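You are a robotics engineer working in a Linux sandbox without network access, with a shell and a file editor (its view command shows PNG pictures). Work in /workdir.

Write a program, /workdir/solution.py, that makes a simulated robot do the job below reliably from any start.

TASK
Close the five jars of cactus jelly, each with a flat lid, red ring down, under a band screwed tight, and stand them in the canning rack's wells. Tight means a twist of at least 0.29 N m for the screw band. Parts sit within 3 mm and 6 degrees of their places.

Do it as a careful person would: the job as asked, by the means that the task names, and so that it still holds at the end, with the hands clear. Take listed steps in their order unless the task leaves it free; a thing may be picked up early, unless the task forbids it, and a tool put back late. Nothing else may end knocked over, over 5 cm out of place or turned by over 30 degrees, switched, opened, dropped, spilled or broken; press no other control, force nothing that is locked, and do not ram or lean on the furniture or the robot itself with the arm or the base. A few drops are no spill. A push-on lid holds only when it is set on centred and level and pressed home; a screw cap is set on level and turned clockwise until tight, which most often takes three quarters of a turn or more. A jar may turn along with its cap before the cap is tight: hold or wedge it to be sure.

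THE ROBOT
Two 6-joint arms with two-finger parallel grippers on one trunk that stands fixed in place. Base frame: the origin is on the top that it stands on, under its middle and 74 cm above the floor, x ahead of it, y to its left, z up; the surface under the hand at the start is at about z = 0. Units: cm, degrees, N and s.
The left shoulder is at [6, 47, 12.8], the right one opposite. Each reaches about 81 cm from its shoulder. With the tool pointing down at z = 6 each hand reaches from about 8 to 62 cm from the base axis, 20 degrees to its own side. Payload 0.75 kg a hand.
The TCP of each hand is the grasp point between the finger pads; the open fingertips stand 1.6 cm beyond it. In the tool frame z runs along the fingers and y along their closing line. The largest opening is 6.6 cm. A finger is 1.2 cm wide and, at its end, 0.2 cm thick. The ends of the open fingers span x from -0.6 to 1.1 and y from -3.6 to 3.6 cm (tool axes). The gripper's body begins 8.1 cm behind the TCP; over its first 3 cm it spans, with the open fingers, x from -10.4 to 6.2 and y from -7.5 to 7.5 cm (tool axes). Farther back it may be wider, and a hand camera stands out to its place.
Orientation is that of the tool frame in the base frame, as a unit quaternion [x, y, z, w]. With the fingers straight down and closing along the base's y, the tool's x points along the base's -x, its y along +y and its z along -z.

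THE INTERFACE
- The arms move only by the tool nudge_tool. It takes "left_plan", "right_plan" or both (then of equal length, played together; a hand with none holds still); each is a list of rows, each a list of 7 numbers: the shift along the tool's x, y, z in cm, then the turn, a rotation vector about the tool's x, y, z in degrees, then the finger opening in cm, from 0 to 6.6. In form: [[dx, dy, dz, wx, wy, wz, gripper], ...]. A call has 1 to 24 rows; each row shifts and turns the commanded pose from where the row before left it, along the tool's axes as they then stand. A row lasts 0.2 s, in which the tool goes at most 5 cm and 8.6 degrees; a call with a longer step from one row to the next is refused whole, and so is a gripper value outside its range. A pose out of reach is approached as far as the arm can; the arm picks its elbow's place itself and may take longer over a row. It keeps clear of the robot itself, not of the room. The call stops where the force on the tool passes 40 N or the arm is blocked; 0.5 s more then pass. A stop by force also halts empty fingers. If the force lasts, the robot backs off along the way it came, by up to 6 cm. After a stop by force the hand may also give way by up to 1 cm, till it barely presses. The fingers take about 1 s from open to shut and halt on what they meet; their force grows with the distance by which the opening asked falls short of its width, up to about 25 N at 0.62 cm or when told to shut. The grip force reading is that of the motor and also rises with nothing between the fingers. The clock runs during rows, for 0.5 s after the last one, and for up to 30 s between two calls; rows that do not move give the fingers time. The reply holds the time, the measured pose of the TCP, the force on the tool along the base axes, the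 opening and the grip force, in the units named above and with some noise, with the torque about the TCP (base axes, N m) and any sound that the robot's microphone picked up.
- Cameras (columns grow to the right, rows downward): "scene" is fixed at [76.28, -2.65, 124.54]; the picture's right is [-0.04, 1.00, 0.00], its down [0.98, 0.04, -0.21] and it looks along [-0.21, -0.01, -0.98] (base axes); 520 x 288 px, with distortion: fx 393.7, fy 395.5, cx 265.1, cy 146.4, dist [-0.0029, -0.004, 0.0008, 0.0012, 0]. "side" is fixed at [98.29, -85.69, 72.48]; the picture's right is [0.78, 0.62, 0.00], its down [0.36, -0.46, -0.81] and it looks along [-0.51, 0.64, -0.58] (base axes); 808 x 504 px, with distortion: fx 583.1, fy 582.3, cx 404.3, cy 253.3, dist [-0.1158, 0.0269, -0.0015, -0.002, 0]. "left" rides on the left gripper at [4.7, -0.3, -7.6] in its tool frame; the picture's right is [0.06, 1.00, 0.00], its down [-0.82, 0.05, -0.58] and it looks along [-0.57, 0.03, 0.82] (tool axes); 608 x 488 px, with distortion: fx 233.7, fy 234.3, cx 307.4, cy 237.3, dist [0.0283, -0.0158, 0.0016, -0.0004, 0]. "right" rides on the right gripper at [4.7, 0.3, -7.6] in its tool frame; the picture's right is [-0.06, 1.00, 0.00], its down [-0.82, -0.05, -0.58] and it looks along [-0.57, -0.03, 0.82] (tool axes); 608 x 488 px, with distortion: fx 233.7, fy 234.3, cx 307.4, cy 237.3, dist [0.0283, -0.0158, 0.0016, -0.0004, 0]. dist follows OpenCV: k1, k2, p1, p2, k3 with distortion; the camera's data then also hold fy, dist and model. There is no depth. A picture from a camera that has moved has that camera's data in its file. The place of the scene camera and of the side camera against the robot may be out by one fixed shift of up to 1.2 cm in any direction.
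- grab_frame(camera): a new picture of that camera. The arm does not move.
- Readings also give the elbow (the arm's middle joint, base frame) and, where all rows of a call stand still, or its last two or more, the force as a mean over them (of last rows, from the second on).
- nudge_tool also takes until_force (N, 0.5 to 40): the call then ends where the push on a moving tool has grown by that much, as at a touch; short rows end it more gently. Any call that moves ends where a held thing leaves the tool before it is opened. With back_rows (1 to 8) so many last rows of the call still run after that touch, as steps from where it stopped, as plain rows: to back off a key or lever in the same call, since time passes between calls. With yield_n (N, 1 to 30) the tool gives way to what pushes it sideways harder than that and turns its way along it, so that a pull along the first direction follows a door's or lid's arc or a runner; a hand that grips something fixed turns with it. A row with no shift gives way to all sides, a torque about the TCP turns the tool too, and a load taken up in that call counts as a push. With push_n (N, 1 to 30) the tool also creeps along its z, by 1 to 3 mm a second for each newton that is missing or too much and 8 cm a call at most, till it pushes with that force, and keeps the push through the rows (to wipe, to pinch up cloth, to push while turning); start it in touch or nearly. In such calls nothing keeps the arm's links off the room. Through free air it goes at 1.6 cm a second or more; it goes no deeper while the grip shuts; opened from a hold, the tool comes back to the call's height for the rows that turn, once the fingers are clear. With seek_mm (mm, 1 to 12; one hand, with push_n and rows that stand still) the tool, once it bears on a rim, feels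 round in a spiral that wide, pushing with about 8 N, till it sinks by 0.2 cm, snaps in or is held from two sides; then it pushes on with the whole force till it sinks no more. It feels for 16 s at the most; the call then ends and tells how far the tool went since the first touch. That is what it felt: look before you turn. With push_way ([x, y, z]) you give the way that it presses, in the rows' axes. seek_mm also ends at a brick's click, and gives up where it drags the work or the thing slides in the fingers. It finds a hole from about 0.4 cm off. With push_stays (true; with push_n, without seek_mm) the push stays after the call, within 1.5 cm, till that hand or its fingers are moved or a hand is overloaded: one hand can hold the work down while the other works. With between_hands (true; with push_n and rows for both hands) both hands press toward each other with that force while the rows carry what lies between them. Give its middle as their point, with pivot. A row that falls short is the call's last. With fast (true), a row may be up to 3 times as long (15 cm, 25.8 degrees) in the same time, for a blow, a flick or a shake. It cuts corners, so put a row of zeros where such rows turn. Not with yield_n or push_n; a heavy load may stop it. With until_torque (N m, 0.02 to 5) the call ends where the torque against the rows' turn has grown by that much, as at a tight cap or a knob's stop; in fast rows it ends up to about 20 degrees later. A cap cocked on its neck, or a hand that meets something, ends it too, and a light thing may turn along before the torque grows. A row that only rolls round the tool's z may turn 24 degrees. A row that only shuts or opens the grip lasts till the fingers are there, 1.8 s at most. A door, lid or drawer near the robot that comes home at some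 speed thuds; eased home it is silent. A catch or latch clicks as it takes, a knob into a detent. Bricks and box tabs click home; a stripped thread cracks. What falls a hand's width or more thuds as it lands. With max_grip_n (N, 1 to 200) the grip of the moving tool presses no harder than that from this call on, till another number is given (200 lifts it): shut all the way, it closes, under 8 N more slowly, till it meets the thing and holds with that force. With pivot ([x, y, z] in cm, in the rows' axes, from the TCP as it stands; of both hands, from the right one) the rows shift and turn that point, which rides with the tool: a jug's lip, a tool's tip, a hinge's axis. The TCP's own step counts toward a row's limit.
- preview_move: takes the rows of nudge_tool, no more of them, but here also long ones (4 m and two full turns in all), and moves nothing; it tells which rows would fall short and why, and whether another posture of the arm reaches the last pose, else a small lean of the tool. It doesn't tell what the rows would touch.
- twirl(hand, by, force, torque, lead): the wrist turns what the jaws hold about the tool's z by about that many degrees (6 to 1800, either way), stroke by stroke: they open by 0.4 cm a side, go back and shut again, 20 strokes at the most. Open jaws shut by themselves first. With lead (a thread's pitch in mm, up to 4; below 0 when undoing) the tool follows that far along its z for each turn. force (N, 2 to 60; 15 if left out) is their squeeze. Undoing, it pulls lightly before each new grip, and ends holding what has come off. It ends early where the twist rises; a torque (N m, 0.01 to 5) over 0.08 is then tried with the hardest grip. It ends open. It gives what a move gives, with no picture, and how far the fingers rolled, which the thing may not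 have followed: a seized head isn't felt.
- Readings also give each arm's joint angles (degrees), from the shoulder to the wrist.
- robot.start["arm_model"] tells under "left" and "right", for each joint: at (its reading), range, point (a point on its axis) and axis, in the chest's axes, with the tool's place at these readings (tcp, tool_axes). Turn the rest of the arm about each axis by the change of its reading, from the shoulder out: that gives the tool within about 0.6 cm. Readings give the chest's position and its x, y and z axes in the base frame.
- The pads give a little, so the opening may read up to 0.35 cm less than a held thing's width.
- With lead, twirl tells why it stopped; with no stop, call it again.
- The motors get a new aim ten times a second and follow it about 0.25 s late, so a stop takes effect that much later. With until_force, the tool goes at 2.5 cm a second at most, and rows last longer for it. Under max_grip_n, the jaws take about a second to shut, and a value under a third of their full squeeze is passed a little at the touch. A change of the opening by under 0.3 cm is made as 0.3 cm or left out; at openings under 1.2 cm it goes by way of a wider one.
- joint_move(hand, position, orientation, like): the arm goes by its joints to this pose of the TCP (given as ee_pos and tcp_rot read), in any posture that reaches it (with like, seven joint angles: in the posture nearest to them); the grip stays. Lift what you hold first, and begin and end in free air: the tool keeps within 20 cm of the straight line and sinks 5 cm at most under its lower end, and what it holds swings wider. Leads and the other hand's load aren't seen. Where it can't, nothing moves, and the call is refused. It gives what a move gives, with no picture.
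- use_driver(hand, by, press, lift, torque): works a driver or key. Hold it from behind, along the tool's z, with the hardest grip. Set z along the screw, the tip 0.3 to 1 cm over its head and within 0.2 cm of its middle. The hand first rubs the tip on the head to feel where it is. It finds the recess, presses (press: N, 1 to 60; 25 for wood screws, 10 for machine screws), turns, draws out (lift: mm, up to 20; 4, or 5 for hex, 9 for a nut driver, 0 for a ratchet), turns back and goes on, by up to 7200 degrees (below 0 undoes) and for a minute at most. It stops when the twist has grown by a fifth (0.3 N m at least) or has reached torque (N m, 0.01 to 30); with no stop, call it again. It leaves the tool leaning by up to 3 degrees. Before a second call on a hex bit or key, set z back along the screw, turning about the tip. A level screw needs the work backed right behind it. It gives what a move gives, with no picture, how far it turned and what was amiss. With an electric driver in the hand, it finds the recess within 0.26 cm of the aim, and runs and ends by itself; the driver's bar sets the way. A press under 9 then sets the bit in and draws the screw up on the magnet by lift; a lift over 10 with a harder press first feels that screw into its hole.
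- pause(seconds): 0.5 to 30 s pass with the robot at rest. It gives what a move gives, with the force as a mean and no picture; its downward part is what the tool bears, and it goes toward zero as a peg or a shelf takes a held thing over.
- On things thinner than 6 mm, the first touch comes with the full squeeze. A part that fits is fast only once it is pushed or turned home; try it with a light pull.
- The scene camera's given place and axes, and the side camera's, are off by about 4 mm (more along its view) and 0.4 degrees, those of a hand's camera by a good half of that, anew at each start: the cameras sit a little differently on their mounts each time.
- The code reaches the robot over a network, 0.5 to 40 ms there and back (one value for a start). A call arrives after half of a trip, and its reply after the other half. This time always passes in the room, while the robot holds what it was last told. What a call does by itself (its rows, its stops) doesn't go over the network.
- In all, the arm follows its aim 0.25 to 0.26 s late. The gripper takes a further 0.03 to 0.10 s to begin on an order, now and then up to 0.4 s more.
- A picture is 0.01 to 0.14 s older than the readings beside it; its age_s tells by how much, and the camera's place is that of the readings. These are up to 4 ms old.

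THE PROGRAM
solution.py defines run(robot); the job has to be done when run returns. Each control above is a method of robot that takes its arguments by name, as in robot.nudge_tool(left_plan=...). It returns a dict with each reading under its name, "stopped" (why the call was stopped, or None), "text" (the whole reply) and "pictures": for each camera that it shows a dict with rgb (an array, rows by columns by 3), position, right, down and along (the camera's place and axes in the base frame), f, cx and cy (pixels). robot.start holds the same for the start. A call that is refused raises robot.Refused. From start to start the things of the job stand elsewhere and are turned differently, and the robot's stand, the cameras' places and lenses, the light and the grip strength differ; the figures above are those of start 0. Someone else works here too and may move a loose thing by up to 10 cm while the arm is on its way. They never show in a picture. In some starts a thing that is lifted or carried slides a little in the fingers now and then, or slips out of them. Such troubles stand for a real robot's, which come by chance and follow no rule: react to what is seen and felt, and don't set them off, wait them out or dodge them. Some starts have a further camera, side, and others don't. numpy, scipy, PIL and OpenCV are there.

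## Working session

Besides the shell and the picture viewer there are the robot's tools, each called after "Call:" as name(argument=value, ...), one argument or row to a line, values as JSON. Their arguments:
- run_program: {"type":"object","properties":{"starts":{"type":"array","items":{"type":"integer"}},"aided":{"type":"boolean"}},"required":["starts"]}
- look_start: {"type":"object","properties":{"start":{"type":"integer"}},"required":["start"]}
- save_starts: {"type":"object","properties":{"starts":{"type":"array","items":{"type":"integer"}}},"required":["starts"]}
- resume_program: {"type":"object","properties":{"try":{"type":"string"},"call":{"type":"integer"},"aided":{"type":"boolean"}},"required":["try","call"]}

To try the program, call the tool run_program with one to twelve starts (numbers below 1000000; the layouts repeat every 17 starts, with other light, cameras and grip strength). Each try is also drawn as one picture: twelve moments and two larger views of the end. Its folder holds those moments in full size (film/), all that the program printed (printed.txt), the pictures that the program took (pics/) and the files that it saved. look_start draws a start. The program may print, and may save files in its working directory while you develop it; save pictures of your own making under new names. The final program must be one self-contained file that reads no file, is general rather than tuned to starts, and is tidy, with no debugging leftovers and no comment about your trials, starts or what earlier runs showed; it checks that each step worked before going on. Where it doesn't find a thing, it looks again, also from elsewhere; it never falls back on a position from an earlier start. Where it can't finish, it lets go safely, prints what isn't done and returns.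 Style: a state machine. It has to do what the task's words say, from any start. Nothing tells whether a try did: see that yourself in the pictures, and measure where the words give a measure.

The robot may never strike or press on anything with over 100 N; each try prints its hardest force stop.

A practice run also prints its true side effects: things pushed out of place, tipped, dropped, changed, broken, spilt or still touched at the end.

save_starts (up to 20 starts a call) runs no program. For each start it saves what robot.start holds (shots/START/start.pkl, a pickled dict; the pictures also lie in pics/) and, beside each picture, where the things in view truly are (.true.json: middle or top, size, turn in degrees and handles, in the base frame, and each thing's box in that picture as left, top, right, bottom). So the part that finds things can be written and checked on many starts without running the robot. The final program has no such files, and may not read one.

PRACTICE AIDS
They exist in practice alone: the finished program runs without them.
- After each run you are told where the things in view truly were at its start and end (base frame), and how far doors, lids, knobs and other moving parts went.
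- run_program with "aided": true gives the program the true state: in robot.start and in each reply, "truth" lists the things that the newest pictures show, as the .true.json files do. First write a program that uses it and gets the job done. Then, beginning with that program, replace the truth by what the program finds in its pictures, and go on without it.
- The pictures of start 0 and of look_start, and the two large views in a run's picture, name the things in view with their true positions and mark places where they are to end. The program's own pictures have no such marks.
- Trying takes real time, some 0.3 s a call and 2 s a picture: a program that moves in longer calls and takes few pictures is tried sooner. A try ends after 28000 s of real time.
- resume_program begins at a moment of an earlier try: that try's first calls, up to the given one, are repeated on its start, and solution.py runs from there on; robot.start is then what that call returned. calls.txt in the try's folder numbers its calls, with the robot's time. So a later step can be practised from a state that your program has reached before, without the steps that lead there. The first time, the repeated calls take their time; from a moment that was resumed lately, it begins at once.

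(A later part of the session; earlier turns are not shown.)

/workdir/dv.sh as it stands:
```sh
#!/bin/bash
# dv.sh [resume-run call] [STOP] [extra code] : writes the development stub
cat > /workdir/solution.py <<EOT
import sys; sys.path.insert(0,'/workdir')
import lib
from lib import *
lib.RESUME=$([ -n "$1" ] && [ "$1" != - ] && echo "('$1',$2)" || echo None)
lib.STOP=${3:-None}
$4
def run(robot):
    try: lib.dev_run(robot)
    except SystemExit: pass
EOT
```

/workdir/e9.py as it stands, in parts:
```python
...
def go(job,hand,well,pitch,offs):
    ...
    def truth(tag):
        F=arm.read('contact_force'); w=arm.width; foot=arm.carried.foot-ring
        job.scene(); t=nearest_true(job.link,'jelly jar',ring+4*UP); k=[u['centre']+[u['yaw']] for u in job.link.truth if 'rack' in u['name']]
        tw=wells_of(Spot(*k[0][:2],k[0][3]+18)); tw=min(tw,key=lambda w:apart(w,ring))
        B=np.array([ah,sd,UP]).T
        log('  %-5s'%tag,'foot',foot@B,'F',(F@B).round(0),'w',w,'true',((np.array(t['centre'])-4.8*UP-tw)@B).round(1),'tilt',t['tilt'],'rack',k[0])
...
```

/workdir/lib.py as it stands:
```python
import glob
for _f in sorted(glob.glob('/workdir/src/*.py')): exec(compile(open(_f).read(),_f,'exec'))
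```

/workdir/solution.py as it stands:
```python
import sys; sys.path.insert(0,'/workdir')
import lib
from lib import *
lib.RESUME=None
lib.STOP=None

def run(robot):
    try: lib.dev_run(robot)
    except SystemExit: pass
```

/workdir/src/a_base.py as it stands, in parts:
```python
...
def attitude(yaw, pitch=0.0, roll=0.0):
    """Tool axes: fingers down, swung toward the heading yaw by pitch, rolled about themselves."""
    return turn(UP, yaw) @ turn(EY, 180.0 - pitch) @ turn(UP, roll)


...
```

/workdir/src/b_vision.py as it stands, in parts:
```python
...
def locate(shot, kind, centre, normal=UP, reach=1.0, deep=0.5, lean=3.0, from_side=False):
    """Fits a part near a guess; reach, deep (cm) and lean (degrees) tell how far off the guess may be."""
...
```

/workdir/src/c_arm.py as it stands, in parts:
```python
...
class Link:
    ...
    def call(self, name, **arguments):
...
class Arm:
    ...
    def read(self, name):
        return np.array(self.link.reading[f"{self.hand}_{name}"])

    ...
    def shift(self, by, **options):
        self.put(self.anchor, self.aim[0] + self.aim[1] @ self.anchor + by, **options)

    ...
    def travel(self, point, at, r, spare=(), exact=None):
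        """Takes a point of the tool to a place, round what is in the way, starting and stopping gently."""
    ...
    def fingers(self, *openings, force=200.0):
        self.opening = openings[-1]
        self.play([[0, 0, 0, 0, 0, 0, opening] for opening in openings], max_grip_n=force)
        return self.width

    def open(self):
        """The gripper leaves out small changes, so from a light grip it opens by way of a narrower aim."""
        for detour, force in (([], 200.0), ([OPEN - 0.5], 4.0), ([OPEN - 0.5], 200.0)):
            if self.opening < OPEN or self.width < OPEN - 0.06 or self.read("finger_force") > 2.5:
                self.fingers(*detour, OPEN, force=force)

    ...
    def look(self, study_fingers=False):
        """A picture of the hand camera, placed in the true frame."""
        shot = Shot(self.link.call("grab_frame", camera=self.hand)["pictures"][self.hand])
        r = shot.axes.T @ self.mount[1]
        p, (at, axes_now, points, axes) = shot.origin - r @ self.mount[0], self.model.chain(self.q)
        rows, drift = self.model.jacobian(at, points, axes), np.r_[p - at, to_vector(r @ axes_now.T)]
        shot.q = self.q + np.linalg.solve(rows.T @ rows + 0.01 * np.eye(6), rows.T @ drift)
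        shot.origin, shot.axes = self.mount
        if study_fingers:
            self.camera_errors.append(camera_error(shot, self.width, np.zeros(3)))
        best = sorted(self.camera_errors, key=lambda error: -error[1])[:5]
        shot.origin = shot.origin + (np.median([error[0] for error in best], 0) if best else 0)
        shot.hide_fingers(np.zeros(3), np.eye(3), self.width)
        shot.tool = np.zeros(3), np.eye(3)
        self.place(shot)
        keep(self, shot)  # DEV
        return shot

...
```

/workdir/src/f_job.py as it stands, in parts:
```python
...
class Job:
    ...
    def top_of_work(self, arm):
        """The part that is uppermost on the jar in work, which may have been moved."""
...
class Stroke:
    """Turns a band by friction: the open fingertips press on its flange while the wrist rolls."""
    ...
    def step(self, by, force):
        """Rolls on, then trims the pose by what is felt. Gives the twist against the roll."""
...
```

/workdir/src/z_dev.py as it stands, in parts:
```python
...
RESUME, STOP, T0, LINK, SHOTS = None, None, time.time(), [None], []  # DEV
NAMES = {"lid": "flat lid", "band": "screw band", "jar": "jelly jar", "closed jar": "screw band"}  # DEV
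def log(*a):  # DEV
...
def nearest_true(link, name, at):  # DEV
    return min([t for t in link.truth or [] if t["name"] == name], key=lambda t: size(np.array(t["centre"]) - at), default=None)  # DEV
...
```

View /workdir/w/a.png

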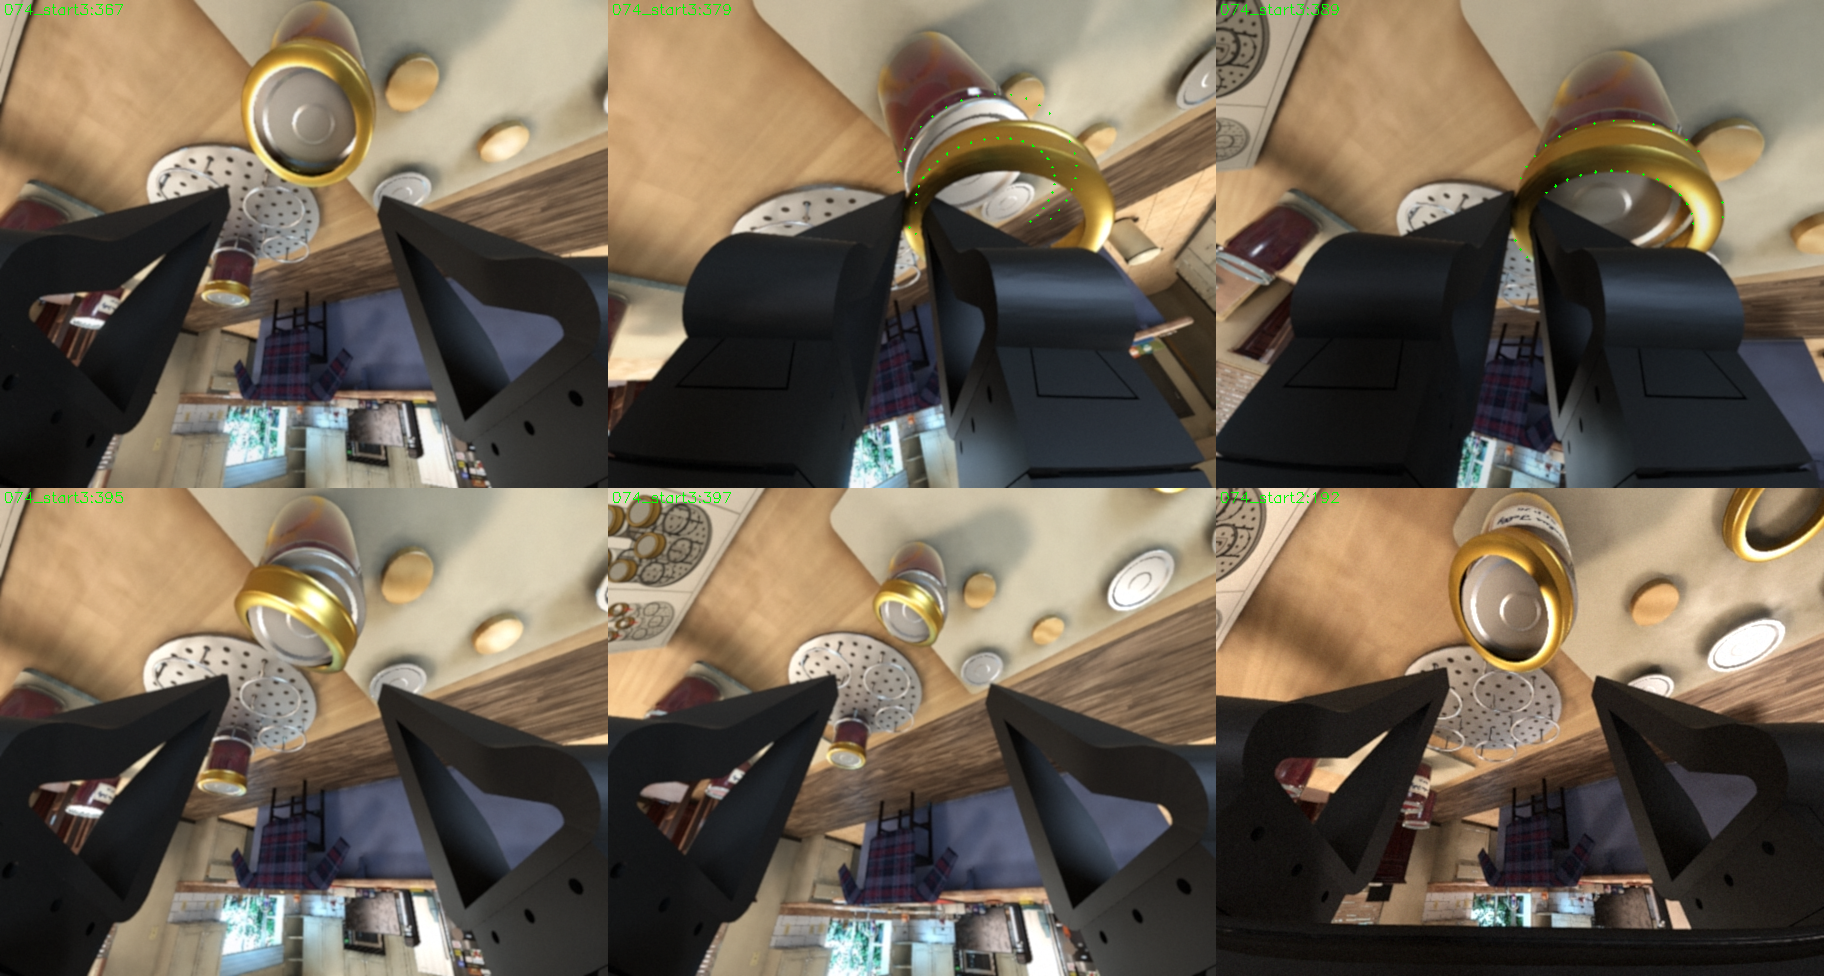

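```bash
cd /workdir && cat e9.py | head -40; cat > e10.py <<'E'
import lib
from lib import *
def spread(job):
    arm=job.left; arm.anchor=PAD; job.right.anchor=PAD
    arm.open()
    top,shot=job.top_of_work(arm)
    lib.WATCH="side"
    def truth():
        job.link.call("grab_frame",camera="left")
        j,b,l=[nearest_true(job.link,n,top.centre) for n in ("jelly jar","screw band","flat lid")]
        return "jar %s %s band %s %s lid %s"%(j["centre"],j["yaw"],b["centre"],b["yaw"],l["yaw"])
    lib.angles=lambda s: "w %.2f %.1f "%(arm.width,arm.read("finger_force"))+truth()
    for press,grip in ((22,200),(28,200),(16,15)):
        s=Stroke(arm,top,[]); r=attitude(s.yaw,0,s.FIRST)
        arm.travel(PRESS_POINT,s.centre+3*UP,r,exact=0.15)
        band=locate(arm.look(),"band",s.centre,UP,1.0,0.5,3.0); s.centre=band.centre; top=band
        arm.fingers(4.4)
        arm.put(PRESS_POINT,s.centre+0.6*UP,step=0.8,exact=0.06)
        for k in range(3): s.centre=s.centre+0.6*UP; s.shift[2]=0; s.step(10,0.0); s.centre=s.centre-0.6*UP
        s.shift[:]=0; s.tilt[:]=0
        arm.put(PRESS_POINT,s.centre+0.6*UP,attitude(s.yaw,0,s.roll),step=0.8,exact=0.06)
        arm.put(PRESS_POINT,s.centre-0.25*UP,step=0.2,learn=False)
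        s.step(0,8.0); s.step(0,press*0.7)
        arm.fingers(6.0,force=grip); log("spread",arm.width,arm.read("finger_force"),arm.read("contact_force"))
        s.step(0,press)
        for k in range(9): s.step(8,press)
        arm.fingers(4.4); s.step(0,0.0)
        arm.put(PRESS_POINT,s.centre+3*UP,attitude(s.yaw,0,s.roll),step=1.0)
        arm.open()
def edit(job): return partial(spread,job)
E
./dv.sh 062_start1 314 None "lib.HALT=True
import e10
lib.checkpoint=lambda job,state: LINK.__setitem__(0,job.link)
lib.EDIT=e10.edit"
```

```text
from lib import *
def go(job,hand,well,pitch,offs):
    LINK[0]=job.link; arm=getattr(job,hand)
    for a in job.arms: a.anchor=PAD
    def truth(tag):
        F=arm.read('contact_force'); w=arm.width; foot=arm.carried.foot-ring
        job.scene(); t=nearest_true(job.link,'jelly jar',ring+4*UP); k=[u['centre']+[u['yaw']] for u in job.link.truth if 'rack' in u['name']]
        tw=wells_of(Spot(*k[0][:2],k[0][3]+18)); tw=min(tw,key=lambda w:apart(w,ring))
        B=np.array([ah,sd,UP]).T
        log('  %-5s'%tag,'foot',foot@B,'F',(F@B).round(0),'w',w,'true',((np.array(t['centre'])-4.8*UP-tw)@B).round(1),'tilt',t['tilt'],'rack',k[0])
    job.take_closed_jar(well,arm,pitch)
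    ring,foot=wells_of(job.room.rack)[well],arm.held.foot
    r=levelled(attitude(arm.facing(ring),pitch),arm.held); ah=heading(arm.facing(ring)); sd=cross(UP,ah)
    arm.travel(foot,ring+2*UP,r)
    for a,s in offs:
        b=a*ah+s*sd; log('== off',a,s)
        arm.put(foot,ring+b+0.8*UP,step=0.5,exact=0.07); truth('over')
        arm.put(foot,ring+b-1.3*UP,step=0.3,learn=False); truth('down')
        arm.shift(2.1*UP,step=0.5,learn=False)
    raise SystemExit
```

Call:
resume_program(
  try="062_start1",
  call=314,
  aided=true,
)

```text
start 1: the program ran to its end; ended at 631 s after 157 calls; force stops 0; side effects: none; picture: runs/075_start1/film.png
truly, at the start (base frame, cm): canning rack middle [51.0, -10.0, 1.9], turned 90.0 degrees; jelly jar middle [47.8, -53.2, 5.8], turned 123.0 degrees; flat lid middle [63.2, 10.9, 2.4], turned 89.0 degrees; jelly jar middle [63.3, -47.1, 5.8], turned 151.0 degrees; flat lid middle [63.4, 21.3, 2.4], turned 89.0 degrees; jelly jar middle [51.7, -39.6, 5.8], turned 93.0 degrees; flat lid middle [63.6, 31.7, 2.4], turned 89.0 degrees; jelly jar middle [37.9, -53.9, 5.8], turned -5.0 degrees; flat lid middle [63.8, 42.1, 2.4], turned 89.0 degrees; jelly jar middle [36.1, -38.5, 5.8], turned 103.0 degrees; flat lid middle [52.3, 16.4, 2.4], turned 89.0 degrees; screw band middle [39.3, 8.8, 1.8], turned 162.0 degrees; screw band middle [36.3, 21.0, 1.8], turned -144.0 degrees; screw band middle [41.6, 32.2, 1.8], turned 89.0 degrees; screw band middle [42.0, 47.5, 1.7], turned -160.0 degrees; screw band middle [52.7, 37.2, 1.8], turned 89.0 degrees
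truly, at the end (base frame, cm): canning rack middle [51.0, -10.0, 1.9], turned 90.0 degrees; jelly jar middle [47.8, -53.2, 5.8], turned 123.0 degrees; flat lid middle [63.1, 10.9, 2.4], turned 89.0 degrees; jelly jar middle [63.3, -47.1, 5.8], turned 151.0 degrees; flat lid middle [63.4, 21.3, 2.4], turned 89.0 degrees; jelly jar middle [38.7, 9.9, 5.8], turned -17.0 degrees; flat lid middle [63.6, 31.7, 2.4], turned 89.0 degrees; jelly jar middle [37.9, -53.9, 5.8], turned -5.0 degrees; flat lid middle [63.9, 42.1, 2.4], turned 89.0 degrees; jelly jar middle [36.1, -38.5, 5.8], turned 103.0 degrees; flat lid middle [38.7, 9.9, 10.6], turned -40.0 degrees; screw band middle [49.7, 25.6, 1.8], turned -172.0 degrees; screw band middle [38.7, 9.9, 10.2], turned -40.0 degrees; screw band middle [41.6, 32.2, 1.8], turned 89.0 degrees; screw band middle [42.0, 47.6, 1.7], turned -160.0 degrees; screw band middle [52.8, 37.2, 1.8], turned 89.0 degrees
```

```bash
cd /workdir; cut -c1-200 $(ls -d runs/* | tail -1)/log.txt
```

```text
316 work shows band off 0.02 rise 0.35 lean 0.3
316 top band [39.65 10.4  11.14] lean 0.3 q 0.78 1.00 | true [39.5, 10.5, 10.2] d [ 0.15 -0.1   0.11] tilt 0
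330   roll -152  0 e [ 0.08  0.03 -0.07] F [ 3.8 -4.1 -0.8] T [-0.01  0.13 -0.1 ] w 4.41 0.1 jar [39.5, 10.5, 5.8] 88.0 band [39.5, 10.5, 10.2] 66.0 lid 66.0
332   roll -142  0 e [ 0.09  0.06 -0.06] F [ 3.6 -4.   0.1] T [-0.09 -0.02 -0.09] w 4.41 0.1 jar [39.5, 10.5, 5.8] 88.0 band [39.5, 10.5, 10.2] 66.0 lid 66.0
334   roll -132  0 e [ 0.04  0.07 -0.02] F [ 0.7 -0.5 -1.7] T [ 0.06  0.07 -0.1 ] w 4.41 0.1 jar [39.5, 10.5, 5.8] 88.0 band [39.5, 10.5, 10.2] 66.0 lid 66.0
343   roll -132  8 e [ 0.03 -0.09 -0.09] F [ 2.8 -3.5 12.2] T [-0.23 -0.02 -0.  ] w 4.39 0.0 jar [39.5, 10.5, 5.8] 88.0 band [39.5, 10.5, 10.2] 66.0 lid 66.0
345   roll -132 15 e [-0.   -0.07 -0.09] F [ 0.5 -0.4 15.9] T [-0.16  0.2  -0.  ] w 4.37 0.1 jar [39.5, 10.5, 5.8] 88.0 band [39.4, 10.5, 10.2] 66.0 lid 66.0
346 spread 5.07 0.0 [ 0.6 -0.6 18.7]
348   roll -132 22 e [-0.2  -0.02 -0.08] F [ 0.7 -2.3 24.4] T [-0.45  0.07  0.03] w 5.07 0.1 jar [39.5, 10.5, 5.8] 88.0 band [39.5, 10.5, 10.2] 66.0 lid 66.0
350   roll -124 22 e [0.1  0.08 0.09] F [ 0.2 -0.9 23.3] T [-0.26 -0.02 -0.25] w 5.91 0.0 jar [39.4, 10.5, 5.8] 87.0 band [39.4, 10.5, 10.2] 65.0 lid 65.0
352   roll -116 22 e [-0.21 -0.2   0.09] F [-2.4 -0.4 20.6] T [-0.13  0.16 -0.23] w 5.91 0.0 jar [39.1, 10.3, 5.8] 79.0 band [39.1, 10.3, 10.2] 57.0 lid 56.0
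354   roll -108 22 e [-0.43 -0.37  0.07] F [-4.2  0.1 19.1] T [ 0.04  0.03 -0.31] w 5.93 0.0 jar [38.8, 10.1, 5.8] 72.0 band [38.8, 10.1, 10.2] 50.0 lid 50.0
356   roll -100 22 e [-0.54 -0.36  0.09] F [-1.5 -0.5 22.4] T [-0.14 -0.04 -0.3 ] w 5.97 0.2 jar [38.8, 10.1, 5.8] 71.0 band [38.8, 10.1, 10.2] 49.0 lid 49.0
358   roll  -92 22 e [-0.35 -0.17  0.09] F [-5.8  1.2 20.6] T [ 0.12 -0.06 -0.27] w 5.99 0.4 jar [38.8, 10.1, 5.8] 71.0 band [38.8, 10.1, 10.2] 49.0 lid 49.0
360   roll  -84 22 e [-0.13  0.06  0.09] F [-3.9  1.3 22.8] T [-0.01 -0.02 -0.33] w 5.99 0.3 jar [38.8, 10.1, 5.8] 71.0 band [38.8, 10.1, 10.2] 49.0 lid 48.0
362   roll  -76 22 e [0.15 0.23 0.07] F [-5.5  3.2 19.1] T [ 0.13 -0.11 -0.36] w 5.99 0.5 jar [38.8, 10.1, 5.8] 70.0 band [38.8, 10.1, 10.2] 48.0 lid 48.0
364   roll  -68 22 e [0.28 0.33 0.08] F [-6.3  2.6 19.9] T [ 0.06 -0.14 -0.32] w 5.99 1.0 jar [38.8, 10.1, 5.8] 70.0 band [38.8, 10.1, 10.2] 48.0 lid 48.0
366   roll  -60 22 e [0.38 0.31 0.06] F [-1.   1.7 21.9] T [-0.03 -0.08 -0.25] w 5.97 0.3 jar [38.8, 10.2, 5.8] 70.0 band [38.8, 10.2, 10.2] 48.0 lid 47.0
369   roll  -60  0 e [0.45 0.33 0.29] F [-4.7  4.5 -1.9] T [ 0.01 -0.01  0.08] w 4.37 0.0 jar [38.8, 10.1, 5.8] 70.0 band [38.8, 10.1, 10.2] 48.0 lid 47.0
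381   roll -152  0 e [0.07 0.16 0.  ] F [-3.7  3.1 -2.4] T [-0.06  0.09 -0.09] w 4.37 0.0 jar [38.8, 10.1, 5.8] 70.0 band [38.8, 10.1, 10.2] 48.0 lid 47.0
383   roll -142  0 e [0.05 0.12 0.03] F [-1.4  1.3 -1.7] T [-0.12 -0.03 -0.08] w 4.37 0.1 jar [38.8, 10.1, 5.8] 70.0 band [38.8, 10.1, 10.2] 48.0 lid 47.0
385   roll -132  0 e [0.09 0.03 0.21] F [-1.1  1.9 -0.9] T [-0.05  0.05 -0.08] w 4.37 0.0 jar [38.8, 10.1, 5.8] 70.0 band [38.8, 10.1, 10.2] 48.0 lid 47.0
392   roll -132  8 e [ 0.1  -0.06  0.02] F [ 5.5 -6.1 13. ] T [ 0.33  0.04 -0.02] w 4.37 0.4 jar [38.8, 10.1, 5.8] 70.0 band [38.8, 10.1, 10.2] 48.0 lid 47.0
394   roll -132 19 e [ 0.08 -0.06  0.  ] F [ 3.4 -3.8 20. ] T [ 0.6   0.04 -0.02] w 4.41 1.6 jar [38.8, 10.1, 5.8] 70.0 band [38.8, 10.1, 10.2] 48.0 lid 47.0
395 spread 5.83 0.1 [ 2.1 -2.8 20.5]
397   roll -132 28 e [ 0.28  0.19 -0.03] F [ 2.2 -1.3 28.3] T [0.91 0.08 0.03] w 5.85 0.0 jar [38.8, 10.1, 5.8] 70.0 band [38.9, 10.1, 10.2] 48.0 lid 48.0
399   roll -124 28 e [ 0.39  0.44 -0.01] F [ 0.2  0.9 27.7] T [ 0.94  0.02 -0.33] w 5.91 0.1 jar [38.9, 10.3, 5.8] 66.0 band [39.0, 10.3, 10.2] 44.0 lid 43.0
401   roll -116 28 e [ 0.6   0.52 -0.02] F [ 5.5 -2.  30.9] T [ 0.49  0.07 -0.42] w 5.95 0.0 jar [39.1, 10.4, 5.8] 60.0 band [39.1, 10.4, 10.2] 38.0 lid 38.0
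403   roll -108 28 e [ 0.66  0.41 -0.02] F [10.8 -7.1 32.1] T [ 0.05 -0.05 -0.35] w 5.99 0.1 jar [39.1, 10.4, 5.8] 60.0 band [39.1, 10.4, 10.2] 38.0 lid 38.0
405   roll -100 28 e [ 0.45  0.08 -0.04] F [ 3.6 -0.3 26.7] T [ 0.17  0.1  -0.22] w 5.91 0.0 jar [39.0, 10.4, 5.8] 59.0 band [39.0, 10.4, 10.2] 37.0 lid 37.0
407   roll  -92 28 e [ 0.14 -0.26 -0.01] F [ 11.3 -10.   30.4] T [-0.2   0.01 -0.13] w 5.95 0.0 jar [38.9, 10.2, 5.8] 54.0 band [38.8, 10.3, 10.2] 32.0 lid 31.0
409   roll  -84 28 e [-0.75 -0.19 -0.1 ] F [ 6.1 -7.1 34. ] T [-0.79 -0.07 -0.07] w 6.00 0.0 jar [38.5, 10.4, 6.0] 52.0 band [38.2, 10.7, 10.4] 30.0 lid 30.0
411   roll  -76 28 e [-1.2  -0.05 -0.18] F [-3.6  2.3 31.3] T [-1.1  -0.01 -0.09] w 6.02 0.9 jar [38.4, 10.6, 6.1] 50.0 band [38.0, 11.1, 10.5] 28.0 lid 28.0
413   roll  -68 28 e [-1.1  -0.31 -0.14] F [-10.1   7.6  29.6] T [-0.78  0.08 -0.13] w 6.00 0.1 jar [38.5, 10.5, 6.1] 47.0 band [38.3, 10.9, 10.4] 25.0 lid 25.0
415   roll  -60 28 e [-1.29 -0.6  -0.14] F [-10.1   5.9  27.4] T [-0.85  0.   -0.18] w 5.99 0.0 jar [38.5, 10.4, 6.0] 45.0 band [38.5, 10.8, 10.4] 23.0 lid 23.0
418   roll  -60  0 e [-0.4  -0.65  0.11] F [-1.4 -3.5  1.5] T [-0.03  0.15  0.02] w 4.41 1.2 jar [39.1, 10.5, 6.0] 53.0 band [39.2, 10.9, 10.4] 31.0 lid 30.0
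432   roll -152  0 e [-0.07  0.01  0.2 ] F [-4.   3.1 -2.5] T [ 0.08  0.03 -0.05] w 4.37 0.0 jar [39.0, 10.1, 5.8] 53.0 band [39.0, 10.1, 10.2] 31.0 lid 31.0
434   roll -142  0 e [-0.02  0.01  0.24] F [-4.5  4.3 -2. ] T [ 0.02  0.08 -0.1 ] w 4.37 0.3 jar [39.0, 10.1, 5.8] 53.0 band [39.0, 10.1, 10.2] 31.0 lid 31.0
436   roll -132  0 e [ 0.   -0.03  0.37] F [-3.1  3.6 -2.4] T [-0.01  0.06 -0.1 ] w 4.37 0.0 jar [39.0, 10.1, 5.8] 53.0 band [39.0, 10.1, 10.2] 31.0 lid 31.0
443   roll -132  8 e [-0.1   0.07 -0.09] F [-3.   2.5  6.7] T [ 0.13  0.09 -0.02] w 4.35 0.1 jar [39.0, 10.1, 5.8] 53.0 band [39.0, 10.1, 10.2] 31.0 lid 31.0
445   roll -132 11 e [-0.08  0.05 -0.1 ] F [ 3.1 -2.6 14.8] T [-0.19 -0.04 -0.  ] w 4.35 0.2 jar [39.0, 10.1, 5.8] 53.0 band [39.0, 10.1, 10.2] 31.0 lid 31.0
446 spread 5.09 0.0 [ 1.1 -0.9 15.8]
448   roll -132 16 e [-0.16  0.19 -0.07] F [-0.2 -0.9 18.1] T [ 0.06 -0.02 -0.03] w 5.11 0.0 jar [39.0, 10.1, 5.8] 53.0 band [39.0, 10.1, 10.2] 31.0 lid 30.0
450   roll -124 16 e [ 0.    0.29 -0.1 ] F [-2.2  2.3 17. ] T [ 0.05  0.08 -0.39] w 5.11 0.2 jar [39.2, 10.2, 5.8] 46.0 band [39.2, 10.2, 10.2] 24.0 lid 24.0
452   roll -116 16 e [ 0.14  0.25 -0.1 ] F [-0.9  1.6 17.2] T [-0.09 -0.05 -0.39] w 5.11 0.0 jar [39.3, 10.1, 5.8] 39.0 band [39.3, 10.1, 10.2] 17.0 lid 16.0
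454   roll -108 16 e [ 0.14  0.13 -0.09] F [-2.4  3.  17.1] T [ 0.09  0.06 -0.47] w 5.13 0.1 jar [39.2, 10.0, 5.8] 31.0 band [39.2, 10.0, 10.2] 9.0 lid 9.0
456   roll -100 16 e [-0.09 -0.14 -0.08] F [ 0.4 -3.  19.3] T [-0.33 -0.04 -0.28] w 5.13 0.0 jar [39.0, 9.7, 5.8] 23.0 band [39.0, 9.7, 10.2] 0.0 lid 0.0
458   roll  -92 16 e [-0.26 -0.29 -0.1 ] F [ 1.6 -3.9 18.6] T [-0.22 -0.01 -0.42] w 5.13 0.1 jar [38.7, 9.6, 5.8] 15.0 band [38.7, 9.6, 10.2] -8.0 lid -8.0
460   roll  -84 16 e [-0.27 -0.26 -0.09] F [-3.   1.6 16.2] T [-0.02  0.11 -0.38] w 5.13 0.1 jar [38.7, 9.6, 5.8] 7.0 band [38.7, 9.6, 10.2] -16.0 lid -16.0
462   roll  -76 16 e [-0.25 -0.19 -0.11] F [-1.6 -0.2 17.5] T [-0.08  0.08 -0.45] w 5.13 0.1 jar [38.7, 9.7, 5.8] -1.0 band [38.7, 9.7, 10.2] -24.0 lid -24.0
464   roll  -68 16 e [-0.19 -0.14 -0.09] F [-1.2 -1.1 18.5] T [-0.07 -0.08 -0.38] w 5.13 0.0 jar [38.7, 9.8, 5.8] -9.0 band [38.7, 9.8, 10.2] -32.0 lid -32.0
466   roll  -60 16 e [-0.14 -0.08 -0.08] F [-5.8  4.2 15.4] T [ 0.07 -0.15 -0.42] w 5.13 0.1 jar [38.7, 9.9, 5.8] -17.0 band [38.7, 9.9, 10.2] -40.0 lid -40.0
469   roll  -60  0 e [ 0.21 -0.09  0.  ] F [-0.5  0.3 -1.1] T [-0.06  0.11 -0.11] w 4.41 0.1 jar [38.7, 9.9, 5.8] -17.0 band [38.7, 9.9, 10.2] -40.0 lid -40.0
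```

```bash
cd /workdir && ls && wc -l src/*.py && cat src/a_base.py && cat dv.sh lib.py
```

```text
__pycache__
an1.py
an2.py
an3.py
an4.py
an5.py
an6.py
ctl.py
dev.py
dv.sh
e1.py
e10.py
e2.py
e3.py
e4.py
e5.py
e6.py
e7.py
e8.py
e9.py
ed.py
exp.py
kin.py
ld.py
lib.py
mont.py
off.py
old
pics
plot.py
runs
shots
solution.py
src
start0
t1.py
t10.py
t11.py
t12.py
t13.py
t14.py
t15.py
t16.py
t17.py
t18.py
t19.py
t2.py
t20.py
t21.py
t22.py
t3.py
t30.py
t31.py
t32.py
t33.py
t34.py
t35.py
t36.py
t37.py
t38.py
t39.py
t4.py
t40.py
t41.py
t42.py
t5.py
t6.py
t7.py
t8.py
t9.py
vis.py
w
    91 src/a_base.py
   379 src/b_vision.py
   420 src/c_arm.py
    53 src/d_find.py
   160 src/e_room.py
   800 src/f_job.py
    58 src/z_dev.py
  1961 total
import itertools
from contextlib import suppress
from functools import cache, partial

import cv2
import numpy as np
from scipy.optimize import least_squares
from scipy.spatial.transform import Rotation

RADIAN = np.pi / 180
UP = np.array([0.0, 0.0, 1.0])
EX, EY = np.array([1.0, 0.0, 0.0]), np.array([0.0, 1.0, 0.0])


# ---------------------------------------------------------------- geometry

def unit(v):
    return v / np.maximum(np.linalg.norm(v, axis=-1, keepdims=True), 1e-9)


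def size(v):
    return float(np.linalg.norm(v))


def cross(a, b):
    return a[..., [1, 2, 0]] * b[..., [2, 0, 1]] - a[..., [2, 0, 1]] * b[..., [1, 2, 0]]


def turn(axis, degrees):
    x, y, z = axis
    skew = np.array([[0, -z, y], [z, 0, -x], [-y, x, 0]], float)
    a = np.radians(degrees)
    return np.eye(3) + np.sin(a) * skew + (1 - np.cos(a)) * skew @ skew


def to_matrix(vector):
    return turn(unit(np.asarray(vector, float)), size(vector))


def to_vector(matrix):
    return Rotation.from_matrix(matrix).as_rotvec(degrees=True)


def angle_between(a, b):
    return float(np.degrees(np.arctan2(size(cross(a, b)), np.dot(a, b))))


def swing(a, b):
    """The shortest rotation that takes direction a to direction b."""
    return turn(unit(cross(a, b)), angle_between(a, b))


def heading(degrees):
    return turn(UP, degrees)[:, 0]


def bearing(v):
    return float(np.degrees(np.arctan2(v[1], v[0])))


def wrap(degrees):
    return (degrees + 180.0) % 360.0 - 180.0


def at_height(p, z):
    return np.array([p[0], p[1], z], float)


def apart(a, b):
    """Distance seen from above."""
    return size(np.asarray(a)[:2] - np.asarray(b)[:2])


def attitude(yaw, pitch=0.0, roll=0.0):
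    """Tool axes: fingers down, swung toward the heading yaw by pitch, rolled about themselves."""
    return turn(UP, yaw) @ turn(EY, 180.0 - pitch) @ turn(UP, roll)


def spokes(normal, count):
    a = unit(cross(normal, EY if abs(normal[1]) < 0.9 else EX))
    t = np.linspace(0, 2 * np.pi, count, endpoint=False)[:, None]
    return np.cos(t) * a + np.sin(t) * cross(normal, a)


def box(xs, ys, zs, step=2.5):
    """Points that fill a box."""
    return np.array(list(itertools.product(*(np.linspace(a, b, int(np.ceil(abs(b - a) / step)) + 1) for a, b in (xs, ys, zs)))))


class Trouble(Exception):
    """A step did not work as it should."""
#!/bin/bash
# dv.sh [resume-run call] [STOP] [extra code] : writes the development stub
cat > /workdir/solution.py <<EOT
import sys; sys.path.insert(0,'/workdir')
import lib
from lib import *
lib.RESUME=$([ -n "$1" ] && [ "$1" != - ] && echo "('$1',$2)" || echo None)
lib.STOP=${3:-None}
$4
def run(robot):
    try: lib.dev_run(robot)
    except SystemExit: pass
EOT
import glob
for _f in sorted(glob.glob('/workdir/src/*.py')): exec(compile(open(_f).read(),_f,'exec'))
```

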